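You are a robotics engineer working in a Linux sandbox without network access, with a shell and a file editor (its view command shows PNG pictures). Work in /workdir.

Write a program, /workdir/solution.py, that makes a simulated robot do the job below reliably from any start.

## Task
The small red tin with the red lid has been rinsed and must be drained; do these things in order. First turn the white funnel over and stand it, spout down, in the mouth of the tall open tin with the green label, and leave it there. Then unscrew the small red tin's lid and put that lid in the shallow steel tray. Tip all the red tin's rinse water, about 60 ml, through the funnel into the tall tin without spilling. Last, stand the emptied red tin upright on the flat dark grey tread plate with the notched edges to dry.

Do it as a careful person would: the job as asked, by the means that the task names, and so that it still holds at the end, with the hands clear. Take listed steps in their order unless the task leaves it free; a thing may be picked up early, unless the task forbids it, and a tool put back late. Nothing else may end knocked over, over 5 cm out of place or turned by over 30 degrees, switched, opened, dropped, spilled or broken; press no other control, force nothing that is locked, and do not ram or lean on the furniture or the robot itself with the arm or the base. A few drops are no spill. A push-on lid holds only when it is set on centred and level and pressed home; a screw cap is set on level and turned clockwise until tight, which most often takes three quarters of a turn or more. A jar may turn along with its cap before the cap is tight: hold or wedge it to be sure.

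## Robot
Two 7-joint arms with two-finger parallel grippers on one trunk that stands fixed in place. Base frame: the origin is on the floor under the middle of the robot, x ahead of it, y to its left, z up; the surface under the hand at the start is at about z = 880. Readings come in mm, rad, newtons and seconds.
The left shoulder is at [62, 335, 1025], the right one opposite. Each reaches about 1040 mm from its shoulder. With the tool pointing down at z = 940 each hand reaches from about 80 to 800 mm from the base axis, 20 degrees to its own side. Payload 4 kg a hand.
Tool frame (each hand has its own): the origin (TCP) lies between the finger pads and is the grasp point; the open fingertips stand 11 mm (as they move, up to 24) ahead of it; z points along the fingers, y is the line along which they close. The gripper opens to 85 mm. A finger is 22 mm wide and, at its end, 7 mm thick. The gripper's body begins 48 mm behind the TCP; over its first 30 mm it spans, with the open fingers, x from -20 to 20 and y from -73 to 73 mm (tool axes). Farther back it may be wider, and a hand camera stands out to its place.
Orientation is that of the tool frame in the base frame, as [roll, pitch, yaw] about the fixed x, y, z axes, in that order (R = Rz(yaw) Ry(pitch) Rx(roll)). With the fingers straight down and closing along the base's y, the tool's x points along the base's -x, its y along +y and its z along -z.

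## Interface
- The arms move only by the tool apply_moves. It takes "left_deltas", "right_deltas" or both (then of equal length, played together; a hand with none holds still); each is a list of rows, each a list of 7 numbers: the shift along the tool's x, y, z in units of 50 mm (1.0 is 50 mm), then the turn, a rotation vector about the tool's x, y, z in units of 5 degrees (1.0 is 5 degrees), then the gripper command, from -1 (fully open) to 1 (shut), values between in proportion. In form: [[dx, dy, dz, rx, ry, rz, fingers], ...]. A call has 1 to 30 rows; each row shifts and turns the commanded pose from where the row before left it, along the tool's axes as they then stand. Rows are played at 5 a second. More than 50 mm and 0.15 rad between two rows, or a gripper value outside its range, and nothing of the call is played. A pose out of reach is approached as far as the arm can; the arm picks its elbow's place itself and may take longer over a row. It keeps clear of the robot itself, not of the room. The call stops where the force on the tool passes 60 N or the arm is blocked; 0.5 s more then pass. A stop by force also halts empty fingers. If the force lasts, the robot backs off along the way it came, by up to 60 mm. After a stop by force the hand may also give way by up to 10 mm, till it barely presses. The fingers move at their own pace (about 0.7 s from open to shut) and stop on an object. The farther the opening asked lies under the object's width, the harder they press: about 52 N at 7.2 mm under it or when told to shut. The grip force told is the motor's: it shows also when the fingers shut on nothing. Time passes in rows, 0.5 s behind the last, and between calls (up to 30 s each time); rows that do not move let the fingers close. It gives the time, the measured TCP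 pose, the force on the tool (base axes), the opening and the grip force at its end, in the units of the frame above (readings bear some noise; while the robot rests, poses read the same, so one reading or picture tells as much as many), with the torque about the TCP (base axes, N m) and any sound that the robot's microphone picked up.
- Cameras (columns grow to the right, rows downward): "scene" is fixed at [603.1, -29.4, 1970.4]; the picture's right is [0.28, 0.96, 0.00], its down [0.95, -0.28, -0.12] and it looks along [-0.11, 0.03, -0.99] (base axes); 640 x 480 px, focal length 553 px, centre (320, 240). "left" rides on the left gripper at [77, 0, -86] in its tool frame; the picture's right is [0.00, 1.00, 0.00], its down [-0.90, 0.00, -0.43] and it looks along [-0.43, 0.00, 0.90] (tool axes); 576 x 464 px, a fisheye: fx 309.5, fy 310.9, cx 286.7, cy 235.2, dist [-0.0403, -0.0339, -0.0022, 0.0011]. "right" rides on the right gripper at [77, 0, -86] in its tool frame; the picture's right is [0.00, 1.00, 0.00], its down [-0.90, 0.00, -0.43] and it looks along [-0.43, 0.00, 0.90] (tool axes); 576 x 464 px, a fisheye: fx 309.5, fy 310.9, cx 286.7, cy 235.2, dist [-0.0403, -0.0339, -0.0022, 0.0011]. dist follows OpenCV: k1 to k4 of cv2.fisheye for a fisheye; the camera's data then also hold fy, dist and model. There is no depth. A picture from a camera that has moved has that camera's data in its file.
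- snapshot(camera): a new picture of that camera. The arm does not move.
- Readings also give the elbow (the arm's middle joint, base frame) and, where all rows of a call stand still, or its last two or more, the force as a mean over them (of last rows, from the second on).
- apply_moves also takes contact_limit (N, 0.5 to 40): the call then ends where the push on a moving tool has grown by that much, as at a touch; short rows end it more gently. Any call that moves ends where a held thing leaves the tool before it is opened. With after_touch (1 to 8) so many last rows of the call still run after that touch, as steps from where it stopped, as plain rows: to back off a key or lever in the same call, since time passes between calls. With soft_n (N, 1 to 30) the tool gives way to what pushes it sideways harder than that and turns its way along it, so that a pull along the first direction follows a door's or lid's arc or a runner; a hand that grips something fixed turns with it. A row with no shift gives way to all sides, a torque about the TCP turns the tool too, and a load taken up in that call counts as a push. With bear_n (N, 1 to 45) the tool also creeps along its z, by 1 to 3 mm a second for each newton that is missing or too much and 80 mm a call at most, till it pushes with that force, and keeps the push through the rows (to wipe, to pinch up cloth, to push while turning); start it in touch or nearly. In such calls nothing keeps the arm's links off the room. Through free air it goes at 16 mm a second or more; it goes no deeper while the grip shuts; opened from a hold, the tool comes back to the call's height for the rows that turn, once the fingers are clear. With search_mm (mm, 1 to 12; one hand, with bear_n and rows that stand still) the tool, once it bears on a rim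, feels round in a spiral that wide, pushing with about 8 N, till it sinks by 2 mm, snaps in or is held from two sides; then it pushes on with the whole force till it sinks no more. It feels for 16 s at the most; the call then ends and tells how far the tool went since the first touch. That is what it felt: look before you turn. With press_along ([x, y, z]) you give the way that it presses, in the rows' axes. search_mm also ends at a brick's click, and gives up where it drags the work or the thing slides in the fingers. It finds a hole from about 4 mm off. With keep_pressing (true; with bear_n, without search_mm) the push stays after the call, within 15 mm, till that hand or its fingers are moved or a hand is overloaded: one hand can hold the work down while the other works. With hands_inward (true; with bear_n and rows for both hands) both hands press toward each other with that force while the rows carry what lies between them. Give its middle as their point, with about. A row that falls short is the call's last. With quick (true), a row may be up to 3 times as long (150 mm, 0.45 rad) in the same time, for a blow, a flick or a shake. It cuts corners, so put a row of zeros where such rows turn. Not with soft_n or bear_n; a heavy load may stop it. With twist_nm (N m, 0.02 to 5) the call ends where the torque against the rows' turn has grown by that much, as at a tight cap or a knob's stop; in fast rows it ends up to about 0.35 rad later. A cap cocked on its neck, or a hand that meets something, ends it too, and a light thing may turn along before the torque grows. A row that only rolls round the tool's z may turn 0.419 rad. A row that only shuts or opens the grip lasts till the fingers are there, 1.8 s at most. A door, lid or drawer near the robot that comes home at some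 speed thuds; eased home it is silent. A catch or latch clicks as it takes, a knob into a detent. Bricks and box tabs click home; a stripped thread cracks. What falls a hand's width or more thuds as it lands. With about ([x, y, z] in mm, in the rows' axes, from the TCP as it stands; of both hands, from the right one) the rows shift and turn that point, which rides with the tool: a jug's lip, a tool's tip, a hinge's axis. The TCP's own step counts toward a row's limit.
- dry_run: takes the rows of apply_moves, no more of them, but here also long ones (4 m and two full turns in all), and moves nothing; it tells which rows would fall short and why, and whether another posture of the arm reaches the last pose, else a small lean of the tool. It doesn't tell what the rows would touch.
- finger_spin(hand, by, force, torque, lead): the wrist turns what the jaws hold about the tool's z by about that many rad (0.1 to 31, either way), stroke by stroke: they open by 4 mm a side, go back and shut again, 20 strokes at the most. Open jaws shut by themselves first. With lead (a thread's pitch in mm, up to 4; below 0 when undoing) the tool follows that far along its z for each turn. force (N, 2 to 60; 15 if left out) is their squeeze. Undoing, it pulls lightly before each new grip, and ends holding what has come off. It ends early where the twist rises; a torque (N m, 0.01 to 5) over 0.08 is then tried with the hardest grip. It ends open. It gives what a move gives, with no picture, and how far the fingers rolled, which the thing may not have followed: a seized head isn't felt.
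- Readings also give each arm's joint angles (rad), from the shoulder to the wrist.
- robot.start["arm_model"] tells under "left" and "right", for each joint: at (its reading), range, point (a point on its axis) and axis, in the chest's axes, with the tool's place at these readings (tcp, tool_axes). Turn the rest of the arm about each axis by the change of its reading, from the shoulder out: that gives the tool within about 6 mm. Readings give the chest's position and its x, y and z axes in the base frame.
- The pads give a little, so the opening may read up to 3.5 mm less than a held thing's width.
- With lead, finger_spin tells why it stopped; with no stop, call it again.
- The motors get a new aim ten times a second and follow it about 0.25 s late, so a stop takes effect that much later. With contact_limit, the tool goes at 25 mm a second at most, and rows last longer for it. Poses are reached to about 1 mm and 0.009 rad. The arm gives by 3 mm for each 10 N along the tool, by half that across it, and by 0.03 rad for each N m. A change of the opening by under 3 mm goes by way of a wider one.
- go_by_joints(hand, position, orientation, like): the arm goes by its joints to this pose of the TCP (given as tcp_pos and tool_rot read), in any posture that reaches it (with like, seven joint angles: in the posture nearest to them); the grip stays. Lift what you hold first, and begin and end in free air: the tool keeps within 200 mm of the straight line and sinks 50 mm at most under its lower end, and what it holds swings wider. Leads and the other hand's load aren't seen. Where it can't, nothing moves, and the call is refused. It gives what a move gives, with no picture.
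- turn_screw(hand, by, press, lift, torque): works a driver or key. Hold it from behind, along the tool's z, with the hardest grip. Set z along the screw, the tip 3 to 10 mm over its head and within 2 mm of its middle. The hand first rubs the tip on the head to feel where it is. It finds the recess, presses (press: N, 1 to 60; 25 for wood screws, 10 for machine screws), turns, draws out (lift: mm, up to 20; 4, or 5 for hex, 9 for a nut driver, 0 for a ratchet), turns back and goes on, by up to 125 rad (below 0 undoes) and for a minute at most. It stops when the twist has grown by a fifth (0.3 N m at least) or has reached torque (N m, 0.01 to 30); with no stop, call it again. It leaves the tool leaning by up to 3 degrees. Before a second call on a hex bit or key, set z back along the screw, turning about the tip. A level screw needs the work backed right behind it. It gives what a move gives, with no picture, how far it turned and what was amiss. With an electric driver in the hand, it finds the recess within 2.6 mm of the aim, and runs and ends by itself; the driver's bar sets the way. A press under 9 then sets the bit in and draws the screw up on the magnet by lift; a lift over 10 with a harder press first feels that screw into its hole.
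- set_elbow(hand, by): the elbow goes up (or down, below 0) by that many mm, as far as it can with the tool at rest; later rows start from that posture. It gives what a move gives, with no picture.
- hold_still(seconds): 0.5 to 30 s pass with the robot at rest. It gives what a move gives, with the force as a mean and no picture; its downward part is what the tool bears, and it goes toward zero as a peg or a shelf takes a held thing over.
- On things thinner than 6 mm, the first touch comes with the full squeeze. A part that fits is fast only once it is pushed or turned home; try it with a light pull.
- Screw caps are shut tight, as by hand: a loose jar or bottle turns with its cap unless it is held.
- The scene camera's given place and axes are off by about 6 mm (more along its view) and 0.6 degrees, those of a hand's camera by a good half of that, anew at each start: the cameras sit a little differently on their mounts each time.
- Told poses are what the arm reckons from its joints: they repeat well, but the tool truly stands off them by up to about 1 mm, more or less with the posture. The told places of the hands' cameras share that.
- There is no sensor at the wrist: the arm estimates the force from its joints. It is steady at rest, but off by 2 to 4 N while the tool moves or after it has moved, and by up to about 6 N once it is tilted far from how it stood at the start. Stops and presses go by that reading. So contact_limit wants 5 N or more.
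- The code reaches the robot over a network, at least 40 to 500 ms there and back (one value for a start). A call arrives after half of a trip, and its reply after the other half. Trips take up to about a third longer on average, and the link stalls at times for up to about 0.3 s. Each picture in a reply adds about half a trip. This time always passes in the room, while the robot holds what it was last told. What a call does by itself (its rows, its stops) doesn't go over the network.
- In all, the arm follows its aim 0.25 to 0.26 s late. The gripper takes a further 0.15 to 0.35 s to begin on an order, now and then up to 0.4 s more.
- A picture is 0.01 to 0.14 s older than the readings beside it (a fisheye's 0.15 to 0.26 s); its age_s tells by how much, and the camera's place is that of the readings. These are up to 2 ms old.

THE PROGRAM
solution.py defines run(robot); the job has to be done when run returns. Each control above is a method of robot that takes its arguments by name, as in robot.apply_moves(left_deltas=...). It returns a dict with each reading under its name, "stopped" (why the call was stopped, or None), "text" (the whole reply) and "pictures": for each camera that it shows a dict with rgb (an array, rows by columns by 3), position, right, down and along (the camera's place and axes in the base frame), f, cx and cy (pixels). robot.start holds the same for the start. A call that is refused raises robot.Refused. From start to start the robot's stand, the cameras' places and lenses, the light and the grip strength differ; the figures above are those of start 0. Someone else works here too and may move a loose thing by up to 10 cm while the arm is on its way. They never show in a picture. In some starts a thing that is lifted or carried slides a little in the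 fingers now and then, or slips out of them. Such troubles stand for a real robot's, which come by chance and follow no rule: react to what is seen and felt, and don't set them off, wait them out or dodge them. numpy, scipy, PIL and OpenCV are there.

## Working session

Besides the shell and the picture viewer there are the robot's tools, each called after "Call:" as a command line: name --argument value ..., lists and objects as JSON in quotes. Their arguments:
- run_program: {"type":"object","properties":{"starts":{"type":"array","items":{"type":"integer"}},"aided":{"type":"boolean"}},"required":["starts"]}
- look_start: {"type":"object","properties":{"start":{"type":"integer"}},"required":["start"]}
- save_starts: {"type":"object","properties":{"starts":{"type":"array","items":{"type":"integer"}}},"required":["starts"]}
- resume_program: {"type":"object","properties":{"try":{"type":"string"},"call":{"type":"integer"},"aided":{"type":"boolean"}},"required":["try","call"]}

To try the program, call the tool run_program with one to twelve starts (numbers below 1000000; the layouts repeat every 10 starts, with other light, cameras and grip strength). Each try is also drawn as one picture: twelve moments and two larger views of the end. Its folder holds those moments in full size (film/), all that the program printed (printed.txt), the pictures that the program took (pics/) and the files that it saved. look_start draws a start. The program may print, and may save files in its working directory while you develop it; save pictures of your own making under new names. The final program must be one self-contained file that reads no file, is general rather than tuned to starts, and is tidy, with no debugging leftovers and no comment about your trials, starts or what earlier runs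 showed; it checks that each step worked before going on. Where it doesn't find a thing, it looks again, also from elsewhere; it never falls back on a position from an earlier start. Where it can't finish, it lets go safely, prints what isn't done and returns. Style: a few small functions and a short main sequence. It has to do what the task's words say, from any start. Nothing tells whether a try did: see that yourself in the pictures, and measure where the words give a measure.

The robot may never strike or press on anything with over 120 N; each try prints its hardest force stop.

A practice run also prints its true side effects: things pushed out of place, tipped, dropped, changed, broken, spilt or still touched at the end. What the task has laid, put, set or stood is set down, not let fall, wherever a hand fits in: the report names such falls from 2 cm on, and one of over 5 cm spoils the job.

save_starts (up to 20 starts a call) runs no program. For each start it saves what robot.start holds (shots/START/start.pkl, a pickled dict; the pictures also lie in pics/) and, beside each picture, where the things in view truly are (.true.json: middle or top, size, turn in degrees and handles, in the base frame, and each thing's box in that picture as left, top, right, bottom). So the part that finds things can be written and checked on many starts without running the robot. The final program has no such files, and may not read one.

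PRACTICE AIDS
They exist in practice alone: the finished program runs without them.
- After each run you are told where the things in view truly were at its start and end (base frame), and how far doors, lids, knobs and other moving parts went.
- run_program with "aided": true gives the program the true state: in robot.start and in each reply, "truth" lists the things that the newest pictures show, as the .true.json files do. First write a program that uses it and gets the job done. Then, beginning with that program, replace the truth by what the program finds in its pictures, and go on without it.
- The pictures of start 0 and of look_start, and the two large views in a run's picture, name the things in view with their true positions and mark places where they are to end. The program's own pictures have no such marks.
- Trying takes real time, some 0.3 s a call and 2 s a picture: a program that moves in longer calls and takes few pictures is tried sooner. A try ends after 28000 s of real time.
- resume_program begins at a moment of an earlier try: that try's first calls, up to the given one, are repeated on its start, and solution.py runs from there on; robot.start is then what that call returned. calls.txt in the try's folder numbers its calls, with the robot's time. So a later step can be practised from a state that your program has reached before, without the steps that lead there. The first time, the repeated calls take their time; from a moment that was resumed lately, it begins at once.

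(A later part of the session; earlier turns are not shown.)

View /tmp/m0.png

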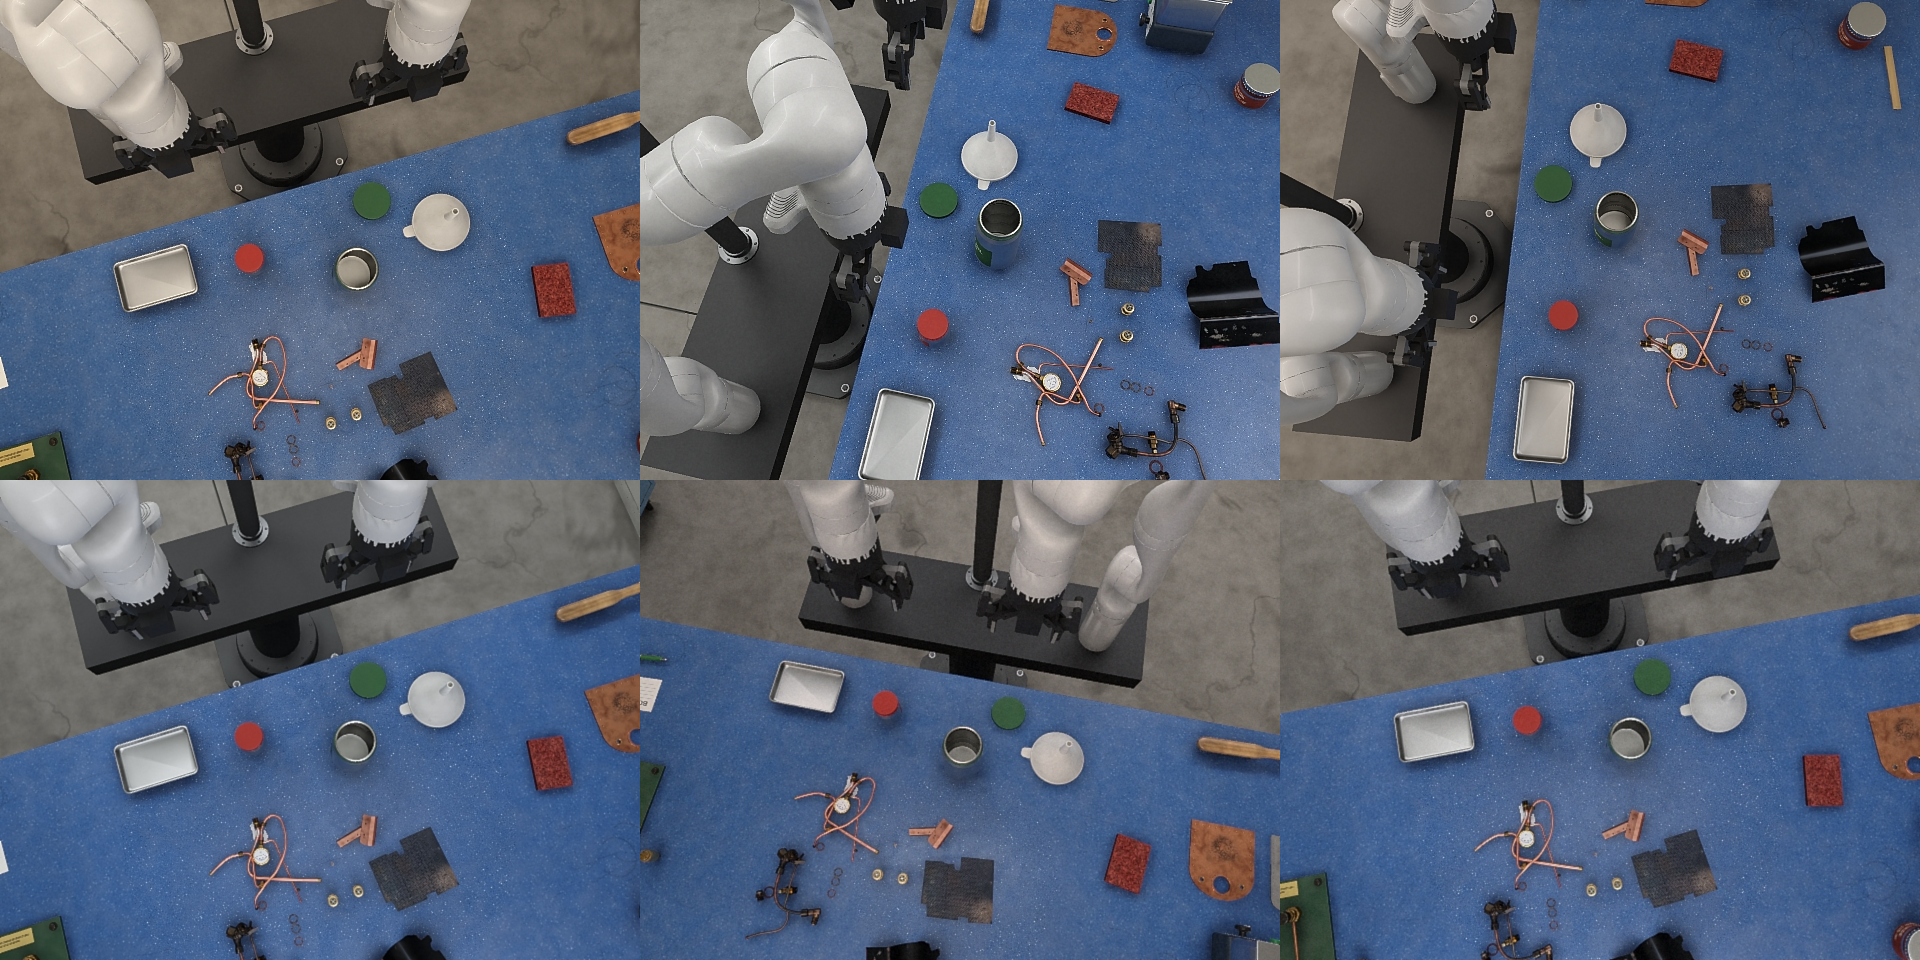

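View /tmp/m1.png

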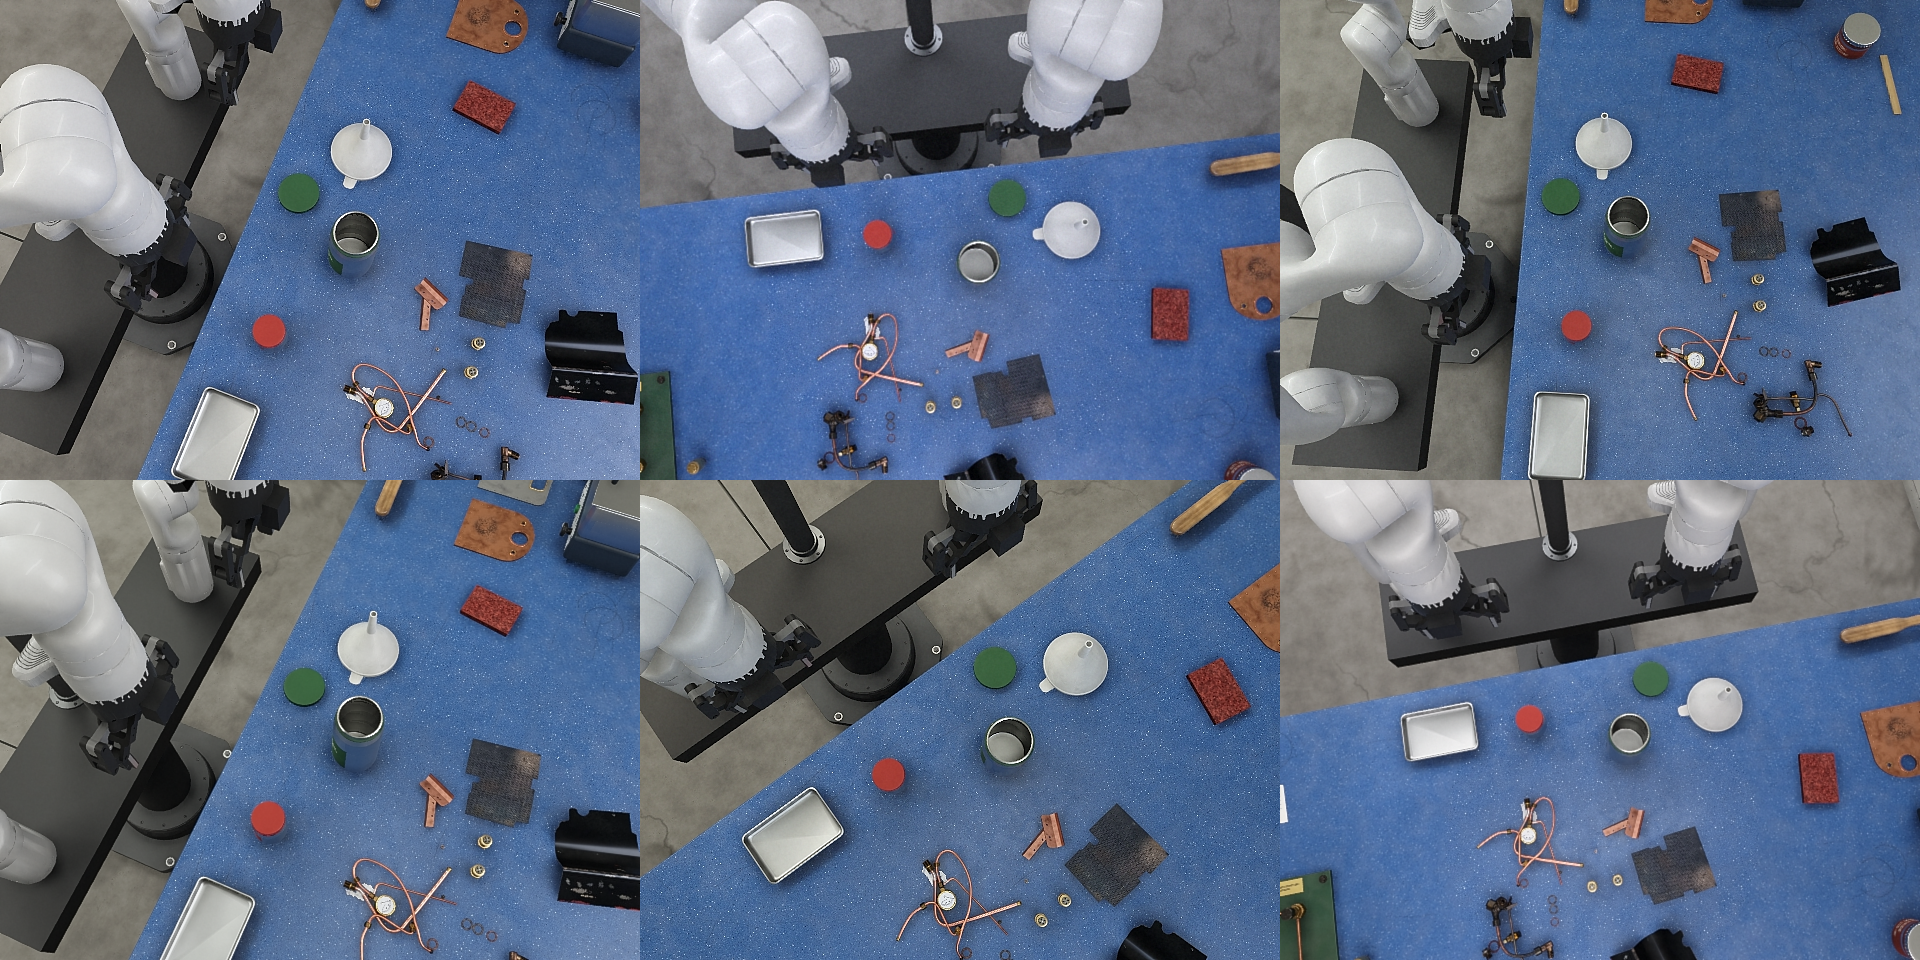

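```bash
cd /workdir; python3 -c "
from PIL import Image
import json
names=['funnel','steam oil tin','tapping paste tin']
W=Image.new('RGB',(400*5,400*3))
for j,(s,c) in enumerate([(0,'left'),(0,'right'),(1,'left'),(2,'right'),(9,'scene')]):
    im=Image.open(f'shots/{s}/pics/000_{c}.png')
    d=json.load(open(f'shots/{s}/pics/000_{c}.true.json'))
    for i,n in enumerate(names):
        for t in d['things']:
            if t['name']==n:
                b=t['box']; cx=(b[0]+b[2])/2; cy=(b[1]+b[3])/2; h=max(b[2]-b[0],b[3]-b[1])/2+8
                W.paste(im.crop((int(cx-h),int(cy-h),int(cx+h),int(cy+h))).resize((400,400),Image.BICUBIC),(j*400,i*400))
W.save('/tmp/z.png')
"
python3 -c "
import pickle,numpy as np
np.set_printoptions(precision=3,suppress=True,linewidth=200)
for s in range(20):
    d=pickle.load(open(f'/workdir/shots/{s}/start.pkl','rb'))
    p=d['pictures']
    print(s,d['left_tcp_pos'],d['right_tcp_pos'],d['left_tool_rot'],d['chest position'],p['scene']['position'],p['scene']['f'],p['left']['f'],p['left']['dist'])
    print('    ',d['left_joint angles'],d['right_joint angles'])
"
```

```text
0 [338.4, 162.0, 1248.9] [347.9, -143.5, 1248.9] [-3.14, 0.0, 3.14] [-0.1, 0.0, 1024.8] [ 603.1  -29.4 1970.4] 552.7 309.5 [-0.04  -0.034 -0.002  0.001]
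     [0.466, 0.079, -0.084, 1.121, 0.005, 1.943, 2.597] [0.518, 0.124, -0.065, 1.07, 0.009, 1.95, 2.56]
1 [332.5, 175.1, 1249.1] [354.8, -125.2, 1248.7] [-3.141, 0.0, 3.14] [0.1, -0.0, 1024.8] [ 515.8 -334.8 1903.1] 570.6 309.5 [-0.04  -0.034 -0.002  0.001]
     [0.438, 0.051, -0.082, 1.152, 0.005, 1.939, 2.625] [0.569, 0.162, -0.045, 1.021, 0.009, 1.957, 2.531]
2 [352.9, 130.6, 1248.9] [322.5, -193.4, 1248.8] [-3.141, 0.0, 3.14] [-0.1, -0.1, 1024.7] [ 535.4 -207.  1958. ] 551.1 309.5 [-0.04  -0.034 -0.002  0.001]
     [0.602, 0.15, 0.01, 1.038, -0.002, 1.955, 2.55] [0.48, 0.007, 0.005, 1.197, 0.0, 1.939, 2.667]
3 [355.0, 124.7, 1249.0] [338.5, -163.9, 1249.0] [-3.141, 0.0, 3.141] [0.1, 0.0, 1024.9] [ 664.   -51.6 1962.7] 540.9 309.5 [-0.04  -0.034 -0.002  0.001]
     [0.515, 0.168, -0.119, 1.018, 0.021, 1.957, 2.517] [0.485, 0.077, -0.056, 1.122, 0.005, 1.943, 2.602]
4 [358.7, 113.8, 1249.3] [351.9, -132.7, 1249.0] [-3.142, 0.0, 3.14] [0.1, 0.1, 1024.9] [ 732.6   82.1 1934.6] 490.4 309.5 [-0.04  -0.034 -0.002  0.001]
     [0.604, 0.187, -0.026, 0.99, 0.005, 1.963, 2.515] [0.539, 0.147, -0.066, 1.042, 0.01, 1.953, 2.541]
5 [352.7, 131.3, 1249.3] [314.8, -206.4, 1248.8] [-3.142, 0.0, 3.141] [0.3, 0.1, 1024.8] [ 640.4  -70.7 1967.2] 536.7 309.5 [-0.04  -0.034 -0.002  0.001]
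     [0.476, 0.154, -0.154, 1.035, 0.026, 1.955, 2.524] [0.949, -0.04, 0.471, 1.239, 0.021, 1.939, 2.67]
6 [347.7, 143.6, 1249.1] [356.9, -120.5, 1248.5] [3.141, 0.0, -3.142] [-0.0, -0.0, 1024.8] [ 579.3 -221.8 1942.4] 613.3 309.5 [-0.04  -0.034 -0.002  0.001]
     [0.49, 0.124, -0.099, 1.07, 0.014, 1.95, 2.557] [0.552, 0.176, -0.082, 1.007, 0.016, 1.96, 2.513]
7 [348.6, 140.7, 1249.3] [353.5, -127.5, 1248.6] [3.142, 0.002, 3.14] [0.1, -0.1, 1024.8] [ 554.2   -0.4 1966.6] 550.5 309.5 [-0.04  -0.034 -0.002  0.001]
     [0.525, 0.127, -0.065, 1.063, 0.009, 1.95, 2.557] [0.552, 0.159, -0.066, 1.028, 0.012, 1.957, 2.531]
8 [356.6, 118.8, 1249.2] [334.2, -173.6, 1248.9] [-3.141, 0.0, 3.142] [-0.2, -0.1, 1024.7] [ 512.1 -288.4 1937.7] 562.7 309.5 [-0.04  -0.034 -0.002  0.001]
     [0.539, 0.18, -0.105, 1.002, 0.019, 1.96, 2.508] [0.485, 0.054, -0.031, 1.148, 0.002, 1.939, 2.625]
9 [355.5, 122.9, 1249.1] [348.6, -142.1, 1249.2] [3.141, 0.0, -3.141] [-0.1, 0.0, 1024.8] [ 631.7 -312.1 1908. ] 615.1 309.5 [-0.04  -0.034 -0.002  0.001]
     [0.574, 0.168, -0.045, 1.016, 0.009, 1.958, 2.525] [0.511, 0.126, -0.079, 1.066, 0.01, 1.95, 2.557]
10 [351.4, 134.4, 1249.0] [339.1, -163.4, 1249.2] [-3.142, 0.0, -3.141] [-0.3, 0.1, 1024.7] [ 611.5  -89.7 1965.4] 624.7 309.5 [-0.04  -0.034 -0.002  0.001]
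     [0.555, 0.143, -0.042, 1.045, 0.007, 1.953, 2.548] [0.49, 0.079, -0.051, 1.122, 0.003, 1.943, 2.602]
11 [348.8, 141.1, 1249.0] [334.5, -172.0, 1248.9] [3.141, 0.0, 3.141] [-0.1, 0.0, 1024.7] [ 650.5  -32.7 1957.7] 521.5 309.5 [-0.04  -0.034 -0.002  0.001]
     [0.41, 0.134, -0.209, 1.059, 0.03, 1.95, 2.536] [0.489, 0.058, -0.033, 1.143, 0.002, 1.941, 2.621]
12 [357.4, 116.2, 1248.6] [345.2, -149.3, 1249.4] [3.14, -0.002, -3.141] [0.1, 0.1, 1024.5] [ 614.5 -278.6 1938. ] 630.0 309.5 [-0.04  -0.034 -0.002  0.001]
     [0.527, 0.187, -0.131, 0.995, 0.026, 1.963, 2.498] [0.504, 0.11, -0.07, 1.084, 0.009, 1.946, 2.573]
13 [337.6, 164.8, 1249.1] [334.7, -169.9, 1249.5] [-3.142, 0.002, 3.14] [-0.0, -0.1, 1024.8] [ 449.6  -45.8 1966.6] 622.5 309.5 [-0.04  -0.034 -0.002  0.001]
     [0.522, 0.072, -0.012, 1.127, 0.002, 1.941, 2.609] [0.49, 0.059, -0.031, 1.14, -0.003, 1.941, 2.616]
14 [338.8, 162.4, 1249.0] [354.2, -126.4, 1248.8] [-3.142, 0.0, 3.14] [0.0, 0.0, 1024.5] [ 582.6 -310.5 1908.5] 575.9 309.5 [-0.04  -0.034 -0.002  0.001]
     [0.524, 0.077, -0.014, 1.122, 0.002, 1.943, 2.604] [0.541, 0.161, -0.08, 1.026, 0.012, 1.957, 2.527]
15 [365.8, 86.6, 1249.7] [312.2, -209.9, 1248.9] [-3.141, 0.002, -3.142] [-0.1, 0.2, 1025.0] [ 657.3 -308.8 1923.9] 595.8 309.5 [-0.04  -0.034 -0.002  0.001]
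     [0.578, 0.251, -0.147, 0.908, 0.042, 1.983, 2.44] [1.655, -0.127, 1.028, 1.26, 0.117, 1.946, 2.555]
16 [348.6, 142.3, 1249.5] [343.1, -152.9, 1249.0] [-3.138, 0.003, -3.141] [0.1, 0.0, 1024.6] [ 443.5  245.7 2289.9] 659.4 309.5 [-0.04  -0.034 -0.002  0.001]
     [0.531, 0.122, -0.052, 1.068, 0.007, 1.946, 2.562] [0.499, 0.101, -0.063, 1.096, 0.003, 1.946, 2.581]
17 [333.9, 173.3, 1249.1] [353.8, -126.7, 1249.0] [-3.141, 0.0, 3.141] [-0.2, -0.1, 1024.8] [ 584.5  -94.5 1957.7] 566.8 309.5 [-0.04  -0.034 -0.002  0.001]
     [0.49, 0.054, -0.028, 1.147, 0.002, 1.941, 2.625] [0.552, 0.161, -0.066, 1.026, 0.01, 1.957, 2.529]
18 [363.3, 96.6, 1249.1] [328.9, -182.6, 1278.8] [-3.141, 0.0, 3.142] [0.2, -0.0, 1025.0] [ 834.8  117.4 1903.9] 489.0 309.5 [-0.04  -0.034 -0.002  0.001]
     [0.588, 0.229, -0.096, 0.939, 0.023, 1.976, 2.47] [0.445, 0.066, -0.059, 1.031, 0.003, 2.044, 2.639]
19 [352.2, 131.8, 1248.7] [341.2, -158.5, 1248.9] [3.142, -0.002, -3.141] [0.0, 0.0, 1024.9] [ 870.3   74.4 1904.1] 484.3 309.5 [-0.04  -0.034 -0.002  0.001]
     [0.557, 0.148, -0.044, 1.04, 0.007, 1.955, 2.543] [0.496, 0.089, -0.058, 1.11, 0.005, 1.944, 2.59]
```

View /tmp/z.png

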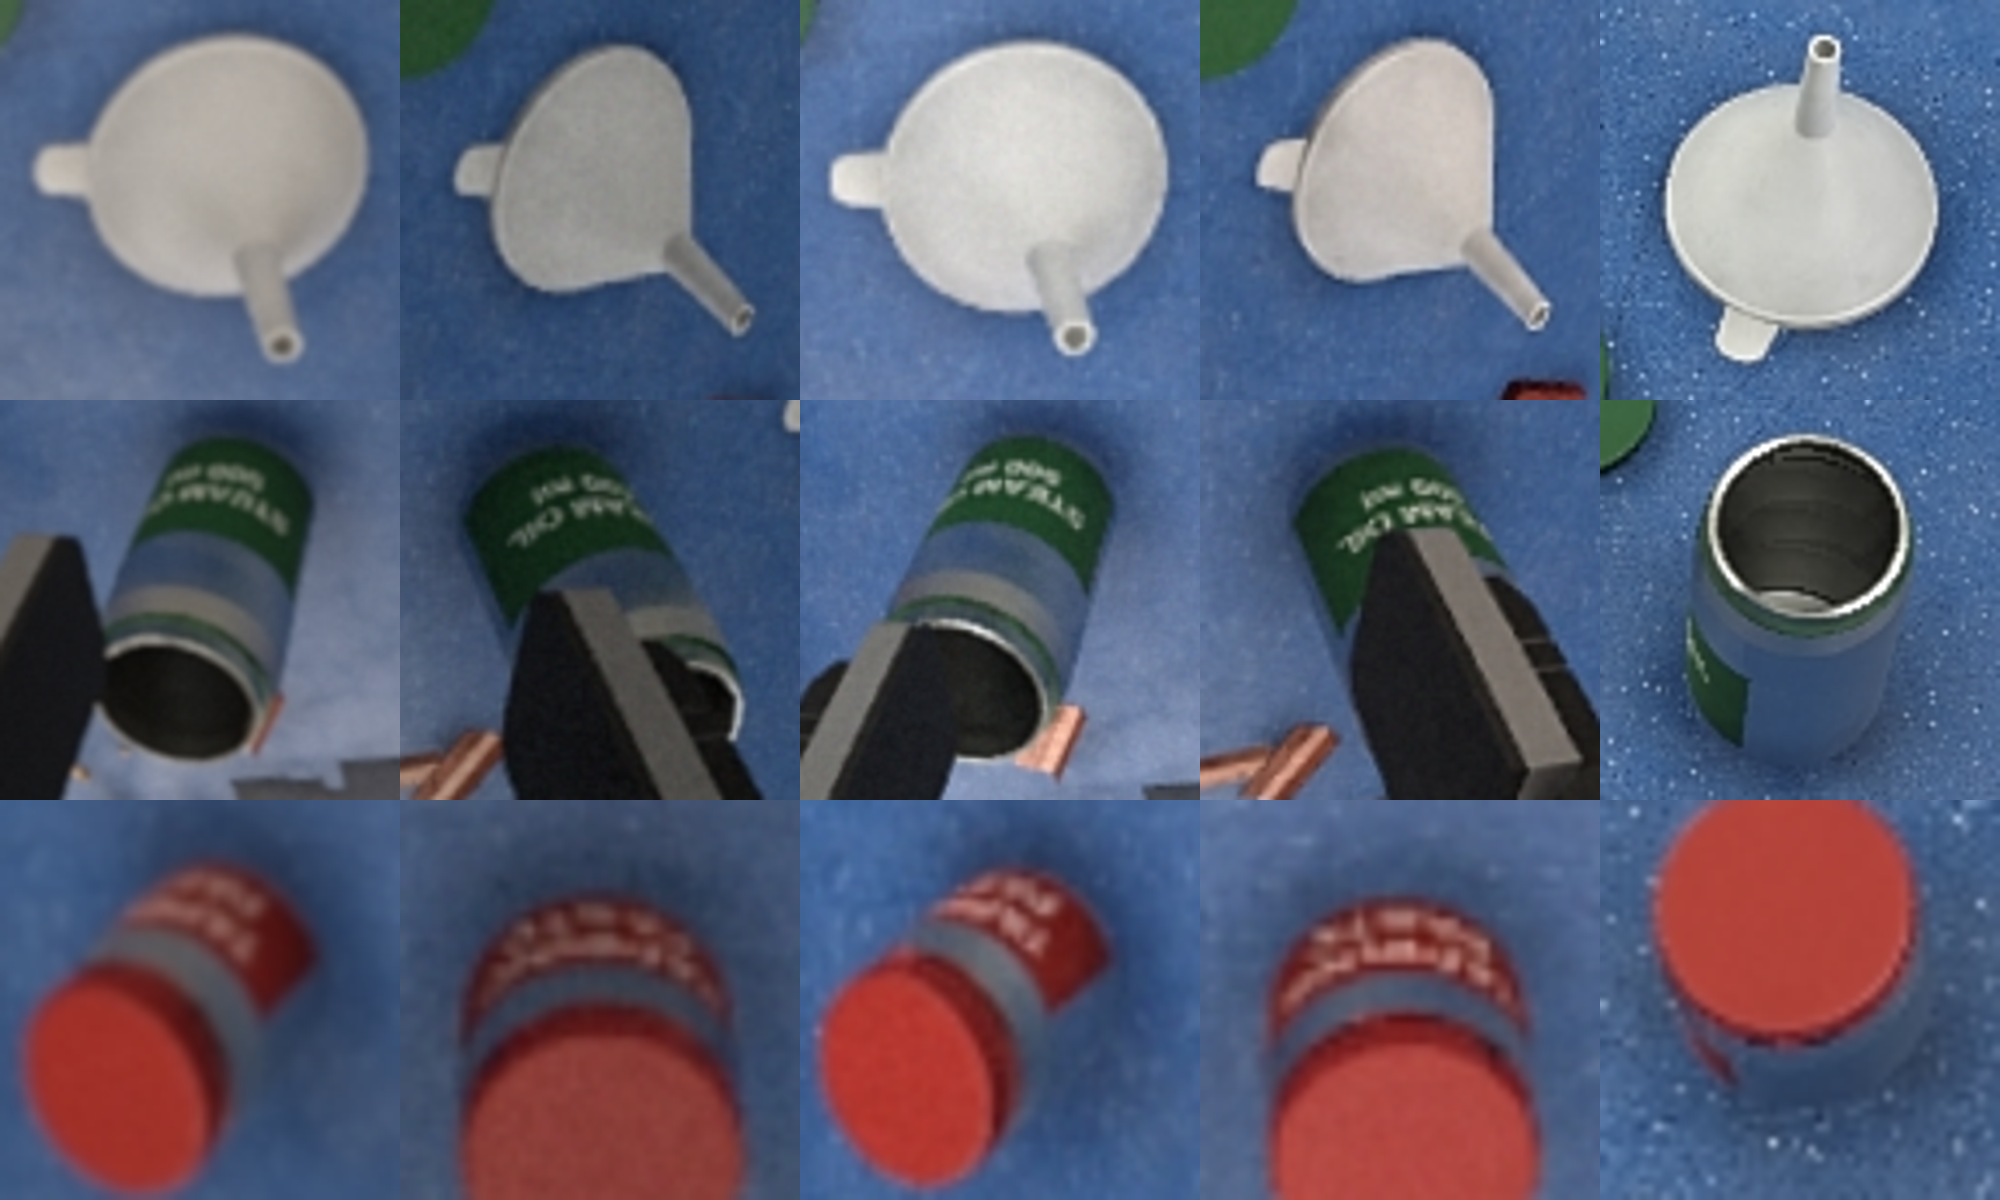

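```bash
mkdir -p /workdir/dev && cd /workdir/dev && cat > base.py <<'EOF'
import numpy as np, cv2
from scipy.spatial.transform import Rotation as Rot
UP=np.array([0,0,1.0])
def unit(v):
    v=np.asarray(v,float); return v/np.linalg.norm(v)
def turn(axis,deg): return Rot.from_rotvec(unit(axis)*np.radians(deg)).as_matrix()
def attitude(heading,pitch,roll=0.0):
    h,p=np.radians([heading,pitch])
    z=np.array([np.cos(p)*np.cos(h),np.cos(p)*np.sin(h),-np.sin(p)])
    x=np.array([np.sin(p)*np.cos(h),np.sin(p)*np.sin(h),np.cos(p)])
    return np.column_stack([x,np.cross(z,x),z])@turn(UP,roll)
def grip_cmd(w): return float(np.clip(1-2*w/85.0,-1,1))
class Rig:
    def __init__(s,robot):
        s.robot=robot; s.now=dict(robot.start); s.grip={'left':-1.0,'right':-1.0}
    def call(s,name,**kw):
        r=getattr(s.robot,name)(**kw); s.now.update(r); return r
    def pose(s,h):
        return np.array(s.now[h+'_tcp_pos'],float),Rot.from_euler('xyz',s.now[h+'_tool_rot']).as_matrix()
    def rows(s,h,path,step,ang):
        p,R=s.pose(h); out=[]
        for q,Q in path:
            q=np.asarray(q,float); w=Rot.from_matrix(R.T@Q).as_rotvec()
            n=int(max(1,np.ceil(np.linalg.norm(q-p)/step),np.ceil(np.linalg.norm(w)/ang)))
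            d=(q-p)/n
            for i in range(n):
                out.append([*(R.T@d/50),*(np.degrees(w/n)/5),s.grip[h]]); R=R@Rot.from_rotvec(w/n).as_matrix()
            p=q
        return [[float(v) for v in r] for r in out]
    def move(s,h,p,R=None,step=40,ang=0.14,**kw):
        R=s.pose(h)[1] if R is None else R
        return s.path(h,[(p,R)],step,ang,**kw)
    def path(s,h,path,step=40,ang=0.14,**kw):
        rows=s.rows(h,path,step,ang)
        for i in range(0,len(rows),30):
            r=s.call('apply_moves',**{h+'_deltas':rows[i:i+30]},**kw)
            if r['stopped']: print('STOP',h,r['stopped']); break
        return r
    def fingers(s,h,w):
        s.grip[h]=grip_cmd(w)
        return s.call('apply_moves',**{h+'_deltas':[[0,0,0,0,0,0,s.grip[h]]]})
    def look(s,c): return s.call('snapshot',camera=c)['pictures'][c]
    def joints(s,h,p,R,like=None):
        kw={} if like is None else {'like':[float(v) for v in like]}
        return s.call('go_by_joints',hand=h,position=[float(v) for v in p],orientation=[float(v) for v in Rot.from_matrix(R).as_euler('xyz')],**kw)
    def show(s,tag,h):
        print(tag,h,'t',s.now['t'],s.now[h+'_tcp_pos'],s.now[h+'_tool_rot'],'q',s.now[h+'_joint angles'],'el',s.now[h+'_elbow'],'F',s.now[h+'_ft_force'],'T',s.now[h+'_ft_torque'],'o',s.now[h+'_opening'],s.now[h+'_grasp_force'])
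EOF
cat > e1.py <<'EOF'
def run(robot):
    g=Rig(robot)
    r=g.move('right',[450,-120,1200],attitude(180,90)); print(r['text']); print(r.keys(), r['pictures'].keys())
    g.move('left',[400,200,1250],attitude(270,90)); g.show('a','left')
    g.move('left',[450,60,1280],attitude(270,0)); g.show('b','left')
    r=g.call('snapshot',camera='left'); print(r['text']); print(r.keys())
    g.look('scene')
    g.move('right',[450,-120,1200],attitude(90,90)); g.show('c','right'); g.look('left')
    g.fingers('right',54); g.look('left')
    g.fingers('right',10); g.look('left')
    g.move('right',[450,-120,1200],attitude(0,90)); g.show('d','right'); g.look('left')
    g.fingers('right',85)
    g.move('right',[400,-250,1250],attitude(0,90))
    # funnel
    g.move('left',[400,240,1250],attitude(-45,45)); g.show('e','left')
    g.move('left',[400,330,1000],attitude(-45,10)); g.show('f','left'); g.look('left'); g.look('scene')
    g.move('left',[400,330,1150],attitude(-45,10))
    g.move('left',[470,130,1100],attitude(-45,10)); g.look('left')
    g.move('left',[400,-60,1100],attitude(-45,20)); g.show('g','left')
    g.move('left',[410,-70,950],attitude(-45,20)); g.show('h','left'); g.look('left'); g.look('scene'); g.look('right')
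EOF
cat base.py e1.py > ../solution.py
```

```text
(no output)
```

Call:
run_program --starts '[0]' --aided true

```text
start 0: the program ran to its end; ended at 34 s after 27 calls; force stops 0; side effects: none; picture: runs/002_start0/film.png
truly, at the start (base frame, mm): funnel middle [500.0, 240.0, 942.0], turned -90.0 degrees; steam oil tin middle [550.0, 50.0, 959.0], turned -90.0 degrees; tapping paste tin middle [470.0, -130.0, 914.0], turned -90.0 degrees; tread plate middle [801.0, 93.0, 883.0], turned -90.0 degrees; lid middle [470.0, -130.0, 946.0], turned -90.0 degrees; lid middle [420.0, 130.0, 885.0], turned -90.0 degrees; steel parts tray middle [450.0, -320.0, 891.0], turned -90.0 degrees
truly, at the end (base frame, mm): funnel middle [500.0, 240.0, 942.0], turned -90.0 degrees; steam oil tin middle [550.0, 50.0, 959.0], turned -90.0 degrees; tapping paste tin middle [470.0, -130.0, 914.0], turned -90.0 degrees; tread plate middle [801.0, 93.0, 883.0], turned -90.0 degrees; lid middle [420.0, 130.0, 885.0], turned -90.0 degrees; lid middle [470.0, -130.0, 946.0], turned -90.0 degrees; steel parts tray middle [450.0, -320.0, 891.0], turned -90.0 degrees; scouring pad middle [690.0, 420.0, 886.0]; copper trough middle [706.0, 36.0, 885.0], turned -90.0 degrees; copper channel middle [707.0, -3.0, 884.0], turned -90.0 degrees; union nut on the gauge pipe middle [633.0, -156.0, 886.0], turned -89.0 degrees
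[450.6, -120.5, 1199.8]
right_tool_rot: [-3.14, -0.003, 3.142]
right_ft_force: [0.1, 0.1, -0.7]
right_ft_torque: [-0.17, 0.1, 0.0]
right_opening: 85.2
right_grasp_force: 0.1
right_joint angles: [0.459, 0.349, -0.051, 0.937, 0.017, 1.862, 2.637]
right_elbow: [190.9, -270.9, 1419.9]
right joints allow a turn about the tool's z of: [6.109, -0.524]
chest position: [-0.2, 0.0, 1024.8]
chest axes: [[1.0, 0.0, 0.0001], [0.0, 1.0, 0.0], [-0.0001, 0.0, 1.0]]
dict_keys(['stopped', 'text', 't', 'left_tcp_pos', 'left_tool_rot', 'left_ft_force', 'left_ft_torque', 'left_opening', 'left_grasp_force', 'left_joint angles', 'left_elbow', 'right_tcp_pos', 'right_tool_rot', 'right_ft_force', 'right_ft_torque', 'right_opening', 'right_grasp_force', 'right_joint angles', 'right_elbow', "right joints allow a turn about the tool's z of", 'chest position', 'chest axes', 'truth', 'pictures']) dict_keys([])
a left t 4.3 [399.8, 200.4, 1250.0] [3.138, 0.0, -1.567] q [0.429, 0.176, 0.098, 1.002, -0.019, 1.967, 1.225] el [130.0, 304.0, 1438.9] F [-0.3, 0.4, -1.0] T [-0.21, -0.08, -0.16] o 85.2 0.2
b left t 7.3 [450.1, 59.6, 1280.1] [-2.77, -1.564, -1.944] q [0.021, 0.274, 0.157, 1.789, -1.539, 1.703, 2.068] el [174.9, 332.9, 1429.9] F [-1.2, 2.6, -0.5] T [0.06, 0.0, 0.17] o 85.2 0.1
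taken
dict_keys(['stopped', 'text', 'taken', 'truth', 'pictures'])
c right t 10.9 [450.1, -120.1, 1200.8] [3.14, -0.002, 1.571] q [0.63, 0.34, 0.243, 0.949, -0.084, 1.859, 1.145] el [178.1, -251.0, 1421.1] F [-0.4, 2.6, 0.2] T [-0.49, -0.02, -0.12] o 85.2 0.1
d right t 17.8 [449.8, -119.5, 1200.5] [3.138, 0.002, -0.005] q [0.77, 0.354, 0.485, 0.951, -0.168, 1.873, -0.365] el [171.2, -231.0, 1418.0] F [-1.4, 1.0, -0.6] T [-0.17, -0.07, 0.02] o 9.3 0.0
e left t 23.6 [400.3, 240.4, 1249.9] [3.133, -0.792, -0.777] q [-0.15, -0.284, 0.127, 1.731, -0.665, 1.311, 1.11] el [-57.0, 317.9, 1429.0] F [-0.4, -1.9, -1.1] T [0.33, -0.1, 0.14] o 85.2 0.1
f left t 26.3 [400.5, 330.2, 999.1] [-3.115, -1.4, -0.817] q [1.274, -1.084, 1.957, 2.531, -1.082, 0.485, 2.749] el [-34.1, 687.1, 1227.1] F [1.6, 0.1, -0.3] T [0.13, 0.03, -0.04] o 85.2 0.1
g left t 32.1 [437.6, 222.1, 1126.6] [3.136, -1.386, -0.787] q [1.403, -0.867, 1.25, 2.527, -2.126, 0.216, 3.035] el [17.0, 643.8, 1301.9] F [-0.5, 0.6, -1.5] T [-0.11, -0.12, 0.17] o 85.2 0.1
h left t 32.9 [438.7, 218.9, 1125.5] [3.136, -1.386, -0.787] q [1.41, -0.843, 1.267, 2.532, -2.133, 0.248, 3.042] el [19.9, 638.1, 1308.9] F [-1.6, -0.1, -1.2] T [-0.09, -0.06, 0.32] o 85.2 0.1
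```

```bash
cd /workdir/runs/002_start0; ls . pics film; cat calls.txt | cut -c1-220; head -30 printed.txt | cut -c1-300
```

```text
.:
calls.txt
film
film.png
pics
printed.txt
solution.py

film:
00_0s.png
01_7s.png
02_8s.png
03_8s.png
04_13s.png
05_18s.png
06_24s.png
07_27s.png
08_32s.png
09_32s.png
10_33s.png
11_34s.png

pics:
000_left.json
000_left.png
000_right.json
000_right.png
000_scene.json
000_scene.png
005_left.json
005_left.png
006_scene.json
006_scene.png
008_left.json
008_left.png
010_left.json
010_left.png
013_left.json
013_left.png
015_left.json
015_left.png
022_left.json
022_left.png
023_scene.json
023_scene.png
026_left.json
026_left.png
030_left.json
030_left.png
031_scene.json
031_scene.png
032_right.json
032_right.png
1 1.2 s apply_moves
2 4.3 s apply_moves
3 7.3 s apply_moves
4 7.5 s snapshot
5 7.7 s snapshot
6 10.9 s apply_moves
7 11.1 s snapshot
8 12.7 s apply_moves
9 12.8 s snapshot
10 14.5 s apply_moves
11 14.7 s snapshot
12 17.8 s apply_moves
13 17.9 s snapshot
14 19.9 s apply_moves
15 21.3 s apply_moves
16 23.6 s apply_moves
17 26.3 s apply_moves
18 26.5 s snapshot
19 26.7 s snapshot
20 28.2 s apply_moves
21 30.9 s apply_moves
22 31.1 s snapshot
23 32.1 s apply_moves
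24 32.9 s apply_moves
25 33.1 s snapshot
26 33.3 s snapshot
27 33.5 s snapshot
t: 1.2
left_tcp_pos: [338.2, 161.9, 1249.0]
left_tool_rot: [-3.14, 0.0, 3.14]
left_ft_force: [0.8, -0.3, -1.7]
left_ft_torque: [0.02, 0.07, -0.01]
left_opening: 85.2
left_grasp_force: 0.0
left_joint angles: [0.466, 0.079, -0.084, 1.121, 0.007, 1.943, 2.597]
left_elbow: [91.8, 320.0, 1444.0]
right_tcp_pos: [450.6, -120.5, 1199.8]
right_tool_rot: [-3.14, -0.003, 3.142]
right_ft_force: [0.1, 0.1, -0.7]
right_ft_torque: [-0.17, 0.1, 0.0]
right_opening: 85.2
right_grasp_force: 0.1
right_joint angles: [0.459, 0.349, -0.051, 0.937, 0.017, 1.862, 2.637]
right_elbow: [190.9, -270.9, 1419.9]
right joints allow a turn about the tool's z of: [6.109, -0.524]
chest position: [-0.2, 0.0, 1024.8]
chest axes: [[1.0, 0.0, 0.0001], [0.0, 1.0, 0.0], [-0.0001, 0.0, 1.0]]
dict_keys(['stopped', 'text', 't', 'left_tcp_pos', 'left_tool_rot', 'left_ft_force', 'left_ft_torque', 'left_opening', 'left_grasp_force', 'left_joint angles', 'left_elbow', 'right_tcp_pos', 'right_tool_rot', 'right_ft_force', 'right_ft_torque', 'right_opening', 'right_grasp_force', 'right_joint ang
a left t 4.3 [399.8, 200.4, 1250.0] [3.138, 0.0, -1.567] q [0.429, 0.176, 0.098, 1.002, -0.019, 1.967, 1.225] el [130.0, 304.0, 1438.9] F [-0.3, 0.4, -1.0] T [-0.21, -0.08, -0.16] o 85.2 0.2
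b left t 7.3 [450.1, 59.6, 1280.1] [-2.77, -1.564, -1.944] q [0.021, 0.274, 0.157, 1.789, -1.539, 1.703, 2.068] el [174.9, 332.9, 1429.9] F [-1.2, 2.6, -0.5] T [0.06, 0.0, 0.17] o 85.2 0.1
taken
dict_keys(['stopped', 'text', 'taken', 'truth', 'pictures'])
c right t 10.9 [450.1, -120.1, 1200.8] [3.14, -0.002, 1.571] q [0.63, 0.34, 0.243, 0.949, -0.084, 1.859, 1.145] el [178.1, -251.0, 1421.1] F [-0.4, 2.6, 0.2] T [-0.49, -0.02, -0.12] o 85.2 0.1
d right t 17.8 [449.8, -119.5, 1200.5] [3.138, 0.002, -0.005] q [0.77, 0.354, 0.485, 0.951, -0.168, 1.873, -0.365] el [171.2, -231.0, 1418.0] F [-1.4, 1.0, -0.6] T [-0.17, -0.07, 0.02] o 9.3 0.0
e left t 23.6 [400.3, 240.4, 1249.9] [3.133, -0.792, -0.777] q [-0.15, -0.284, 0.127, 1.731, -0.665, 1.311, 1.11] el [-57.0, 317.9, 1429.0] F [-0.4, -1.9, -1.1] T [0.33, -0.1, 0.14] o 85.2 0.1
f left t 26.3 [400.5, 330.2, 999.1] [-3.115, -1.4, -0.817] q [1.274, -1.084, 1.957, 2.531, -1.082, 0.485, 2.749] el [-34.1, 687.1, 1227.1] F [1.6, 0.1, -0.3] T [0.13, 0.03, -0.04] o 85.2 0.1
g left t 32.1 [437.6, 222.1, 1126.6] [3.136, -1.386, -0.787] q [1.403, -0.867, 1.25, 2.527, -2.126, 0.216, 3.035] el [17.0, 643.8, 1301.9] F [-0.5, 0.6, -1.5] T [-0.11, -0.12, 0.17] o 85.2 0.1
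```

View /workdir/runs/002_start0/film.png

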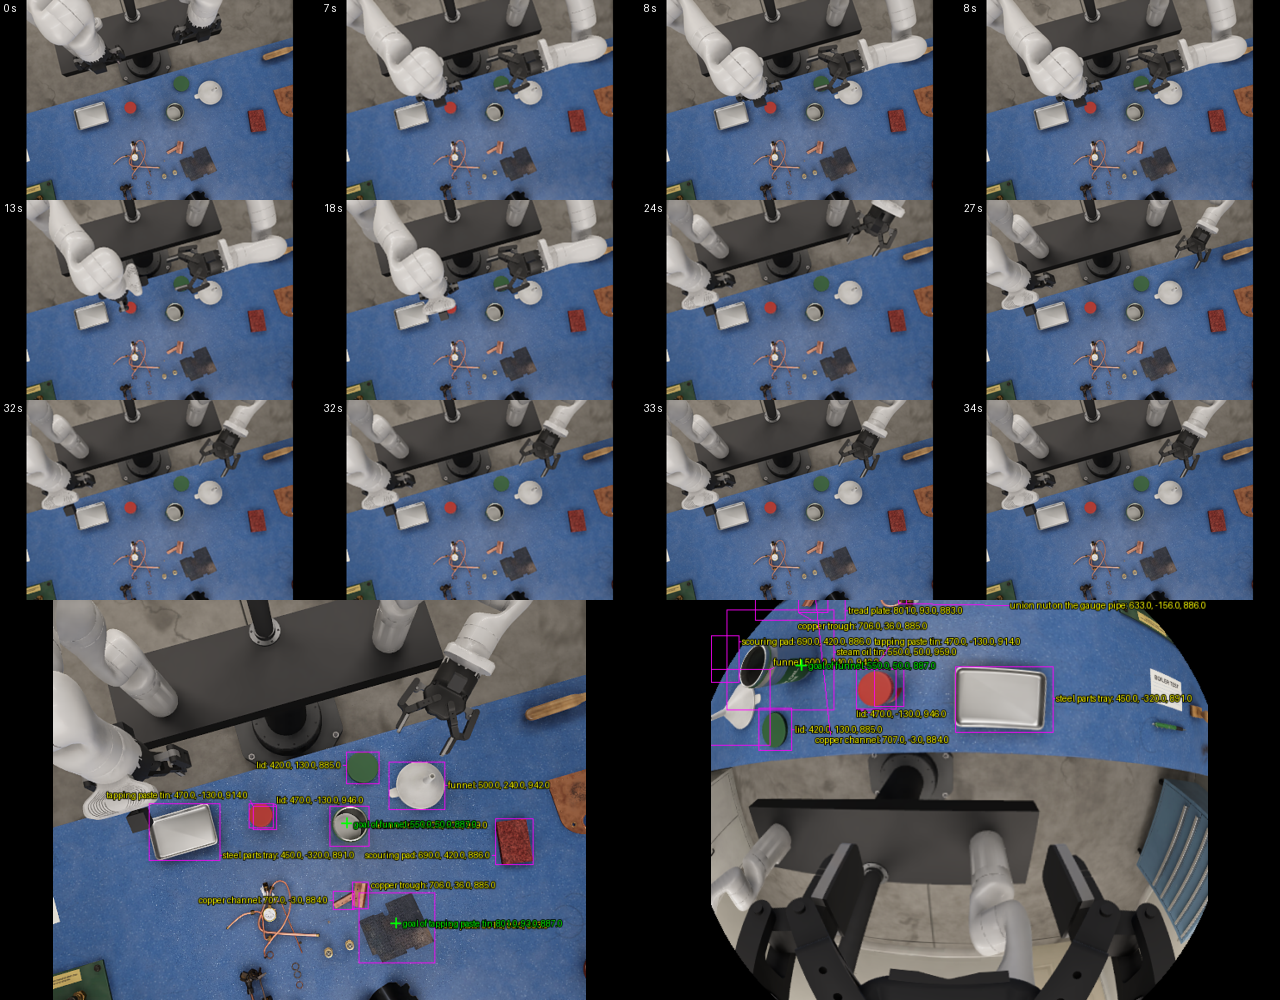

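```bash
cd /workdir/runs/002_start0; cat > /workdir/dev/mont.py <<'EOF'
import sys
from PIL import Image, ImageDraw
def mont(files,out,cols=3,scale=1.0,crop=None):
    ims=[]
    for f in files:
        im=Image.open(f).convert('RGB') if isinstance(f,str) else Image.fromarray(f)
        if crop: im=im.crop(crop)
        im=im.resize((int(im.width*scale),int(im.height*scale)),Image.BICUBIC)
        if isinstance(f,str): ImageDraw.Draw(im).text((3,3),'/'.join(f.split('/')[-3::2]),fill=(255,255,0))
        ims.append(im)
    w=max(i.width for i in ims); h=max(i.height for i in ims)
    W=Image.new('RGB',(w*min(cols,len(ims)),h*((len(ims)+cols-1)//cols)))
    for k,im in enumerate(ims): W.paste(im,((k%cols)*w,(k//cols)*h))
    W.save(out)
if __name__=='__main__':
    mont(sys.argv[4:],sys.argv[1],int(sys.argv[2]),float(sys.argv[3]))
EOF
python3 /workdir/dev/mont.py /tmp/m.png 3 1.1 pics/005_left.png pics/008_left.png pics/010_left.png pics/013_left.png pics/015_left.png pics/022_left.png
```

```text
(no output)
```

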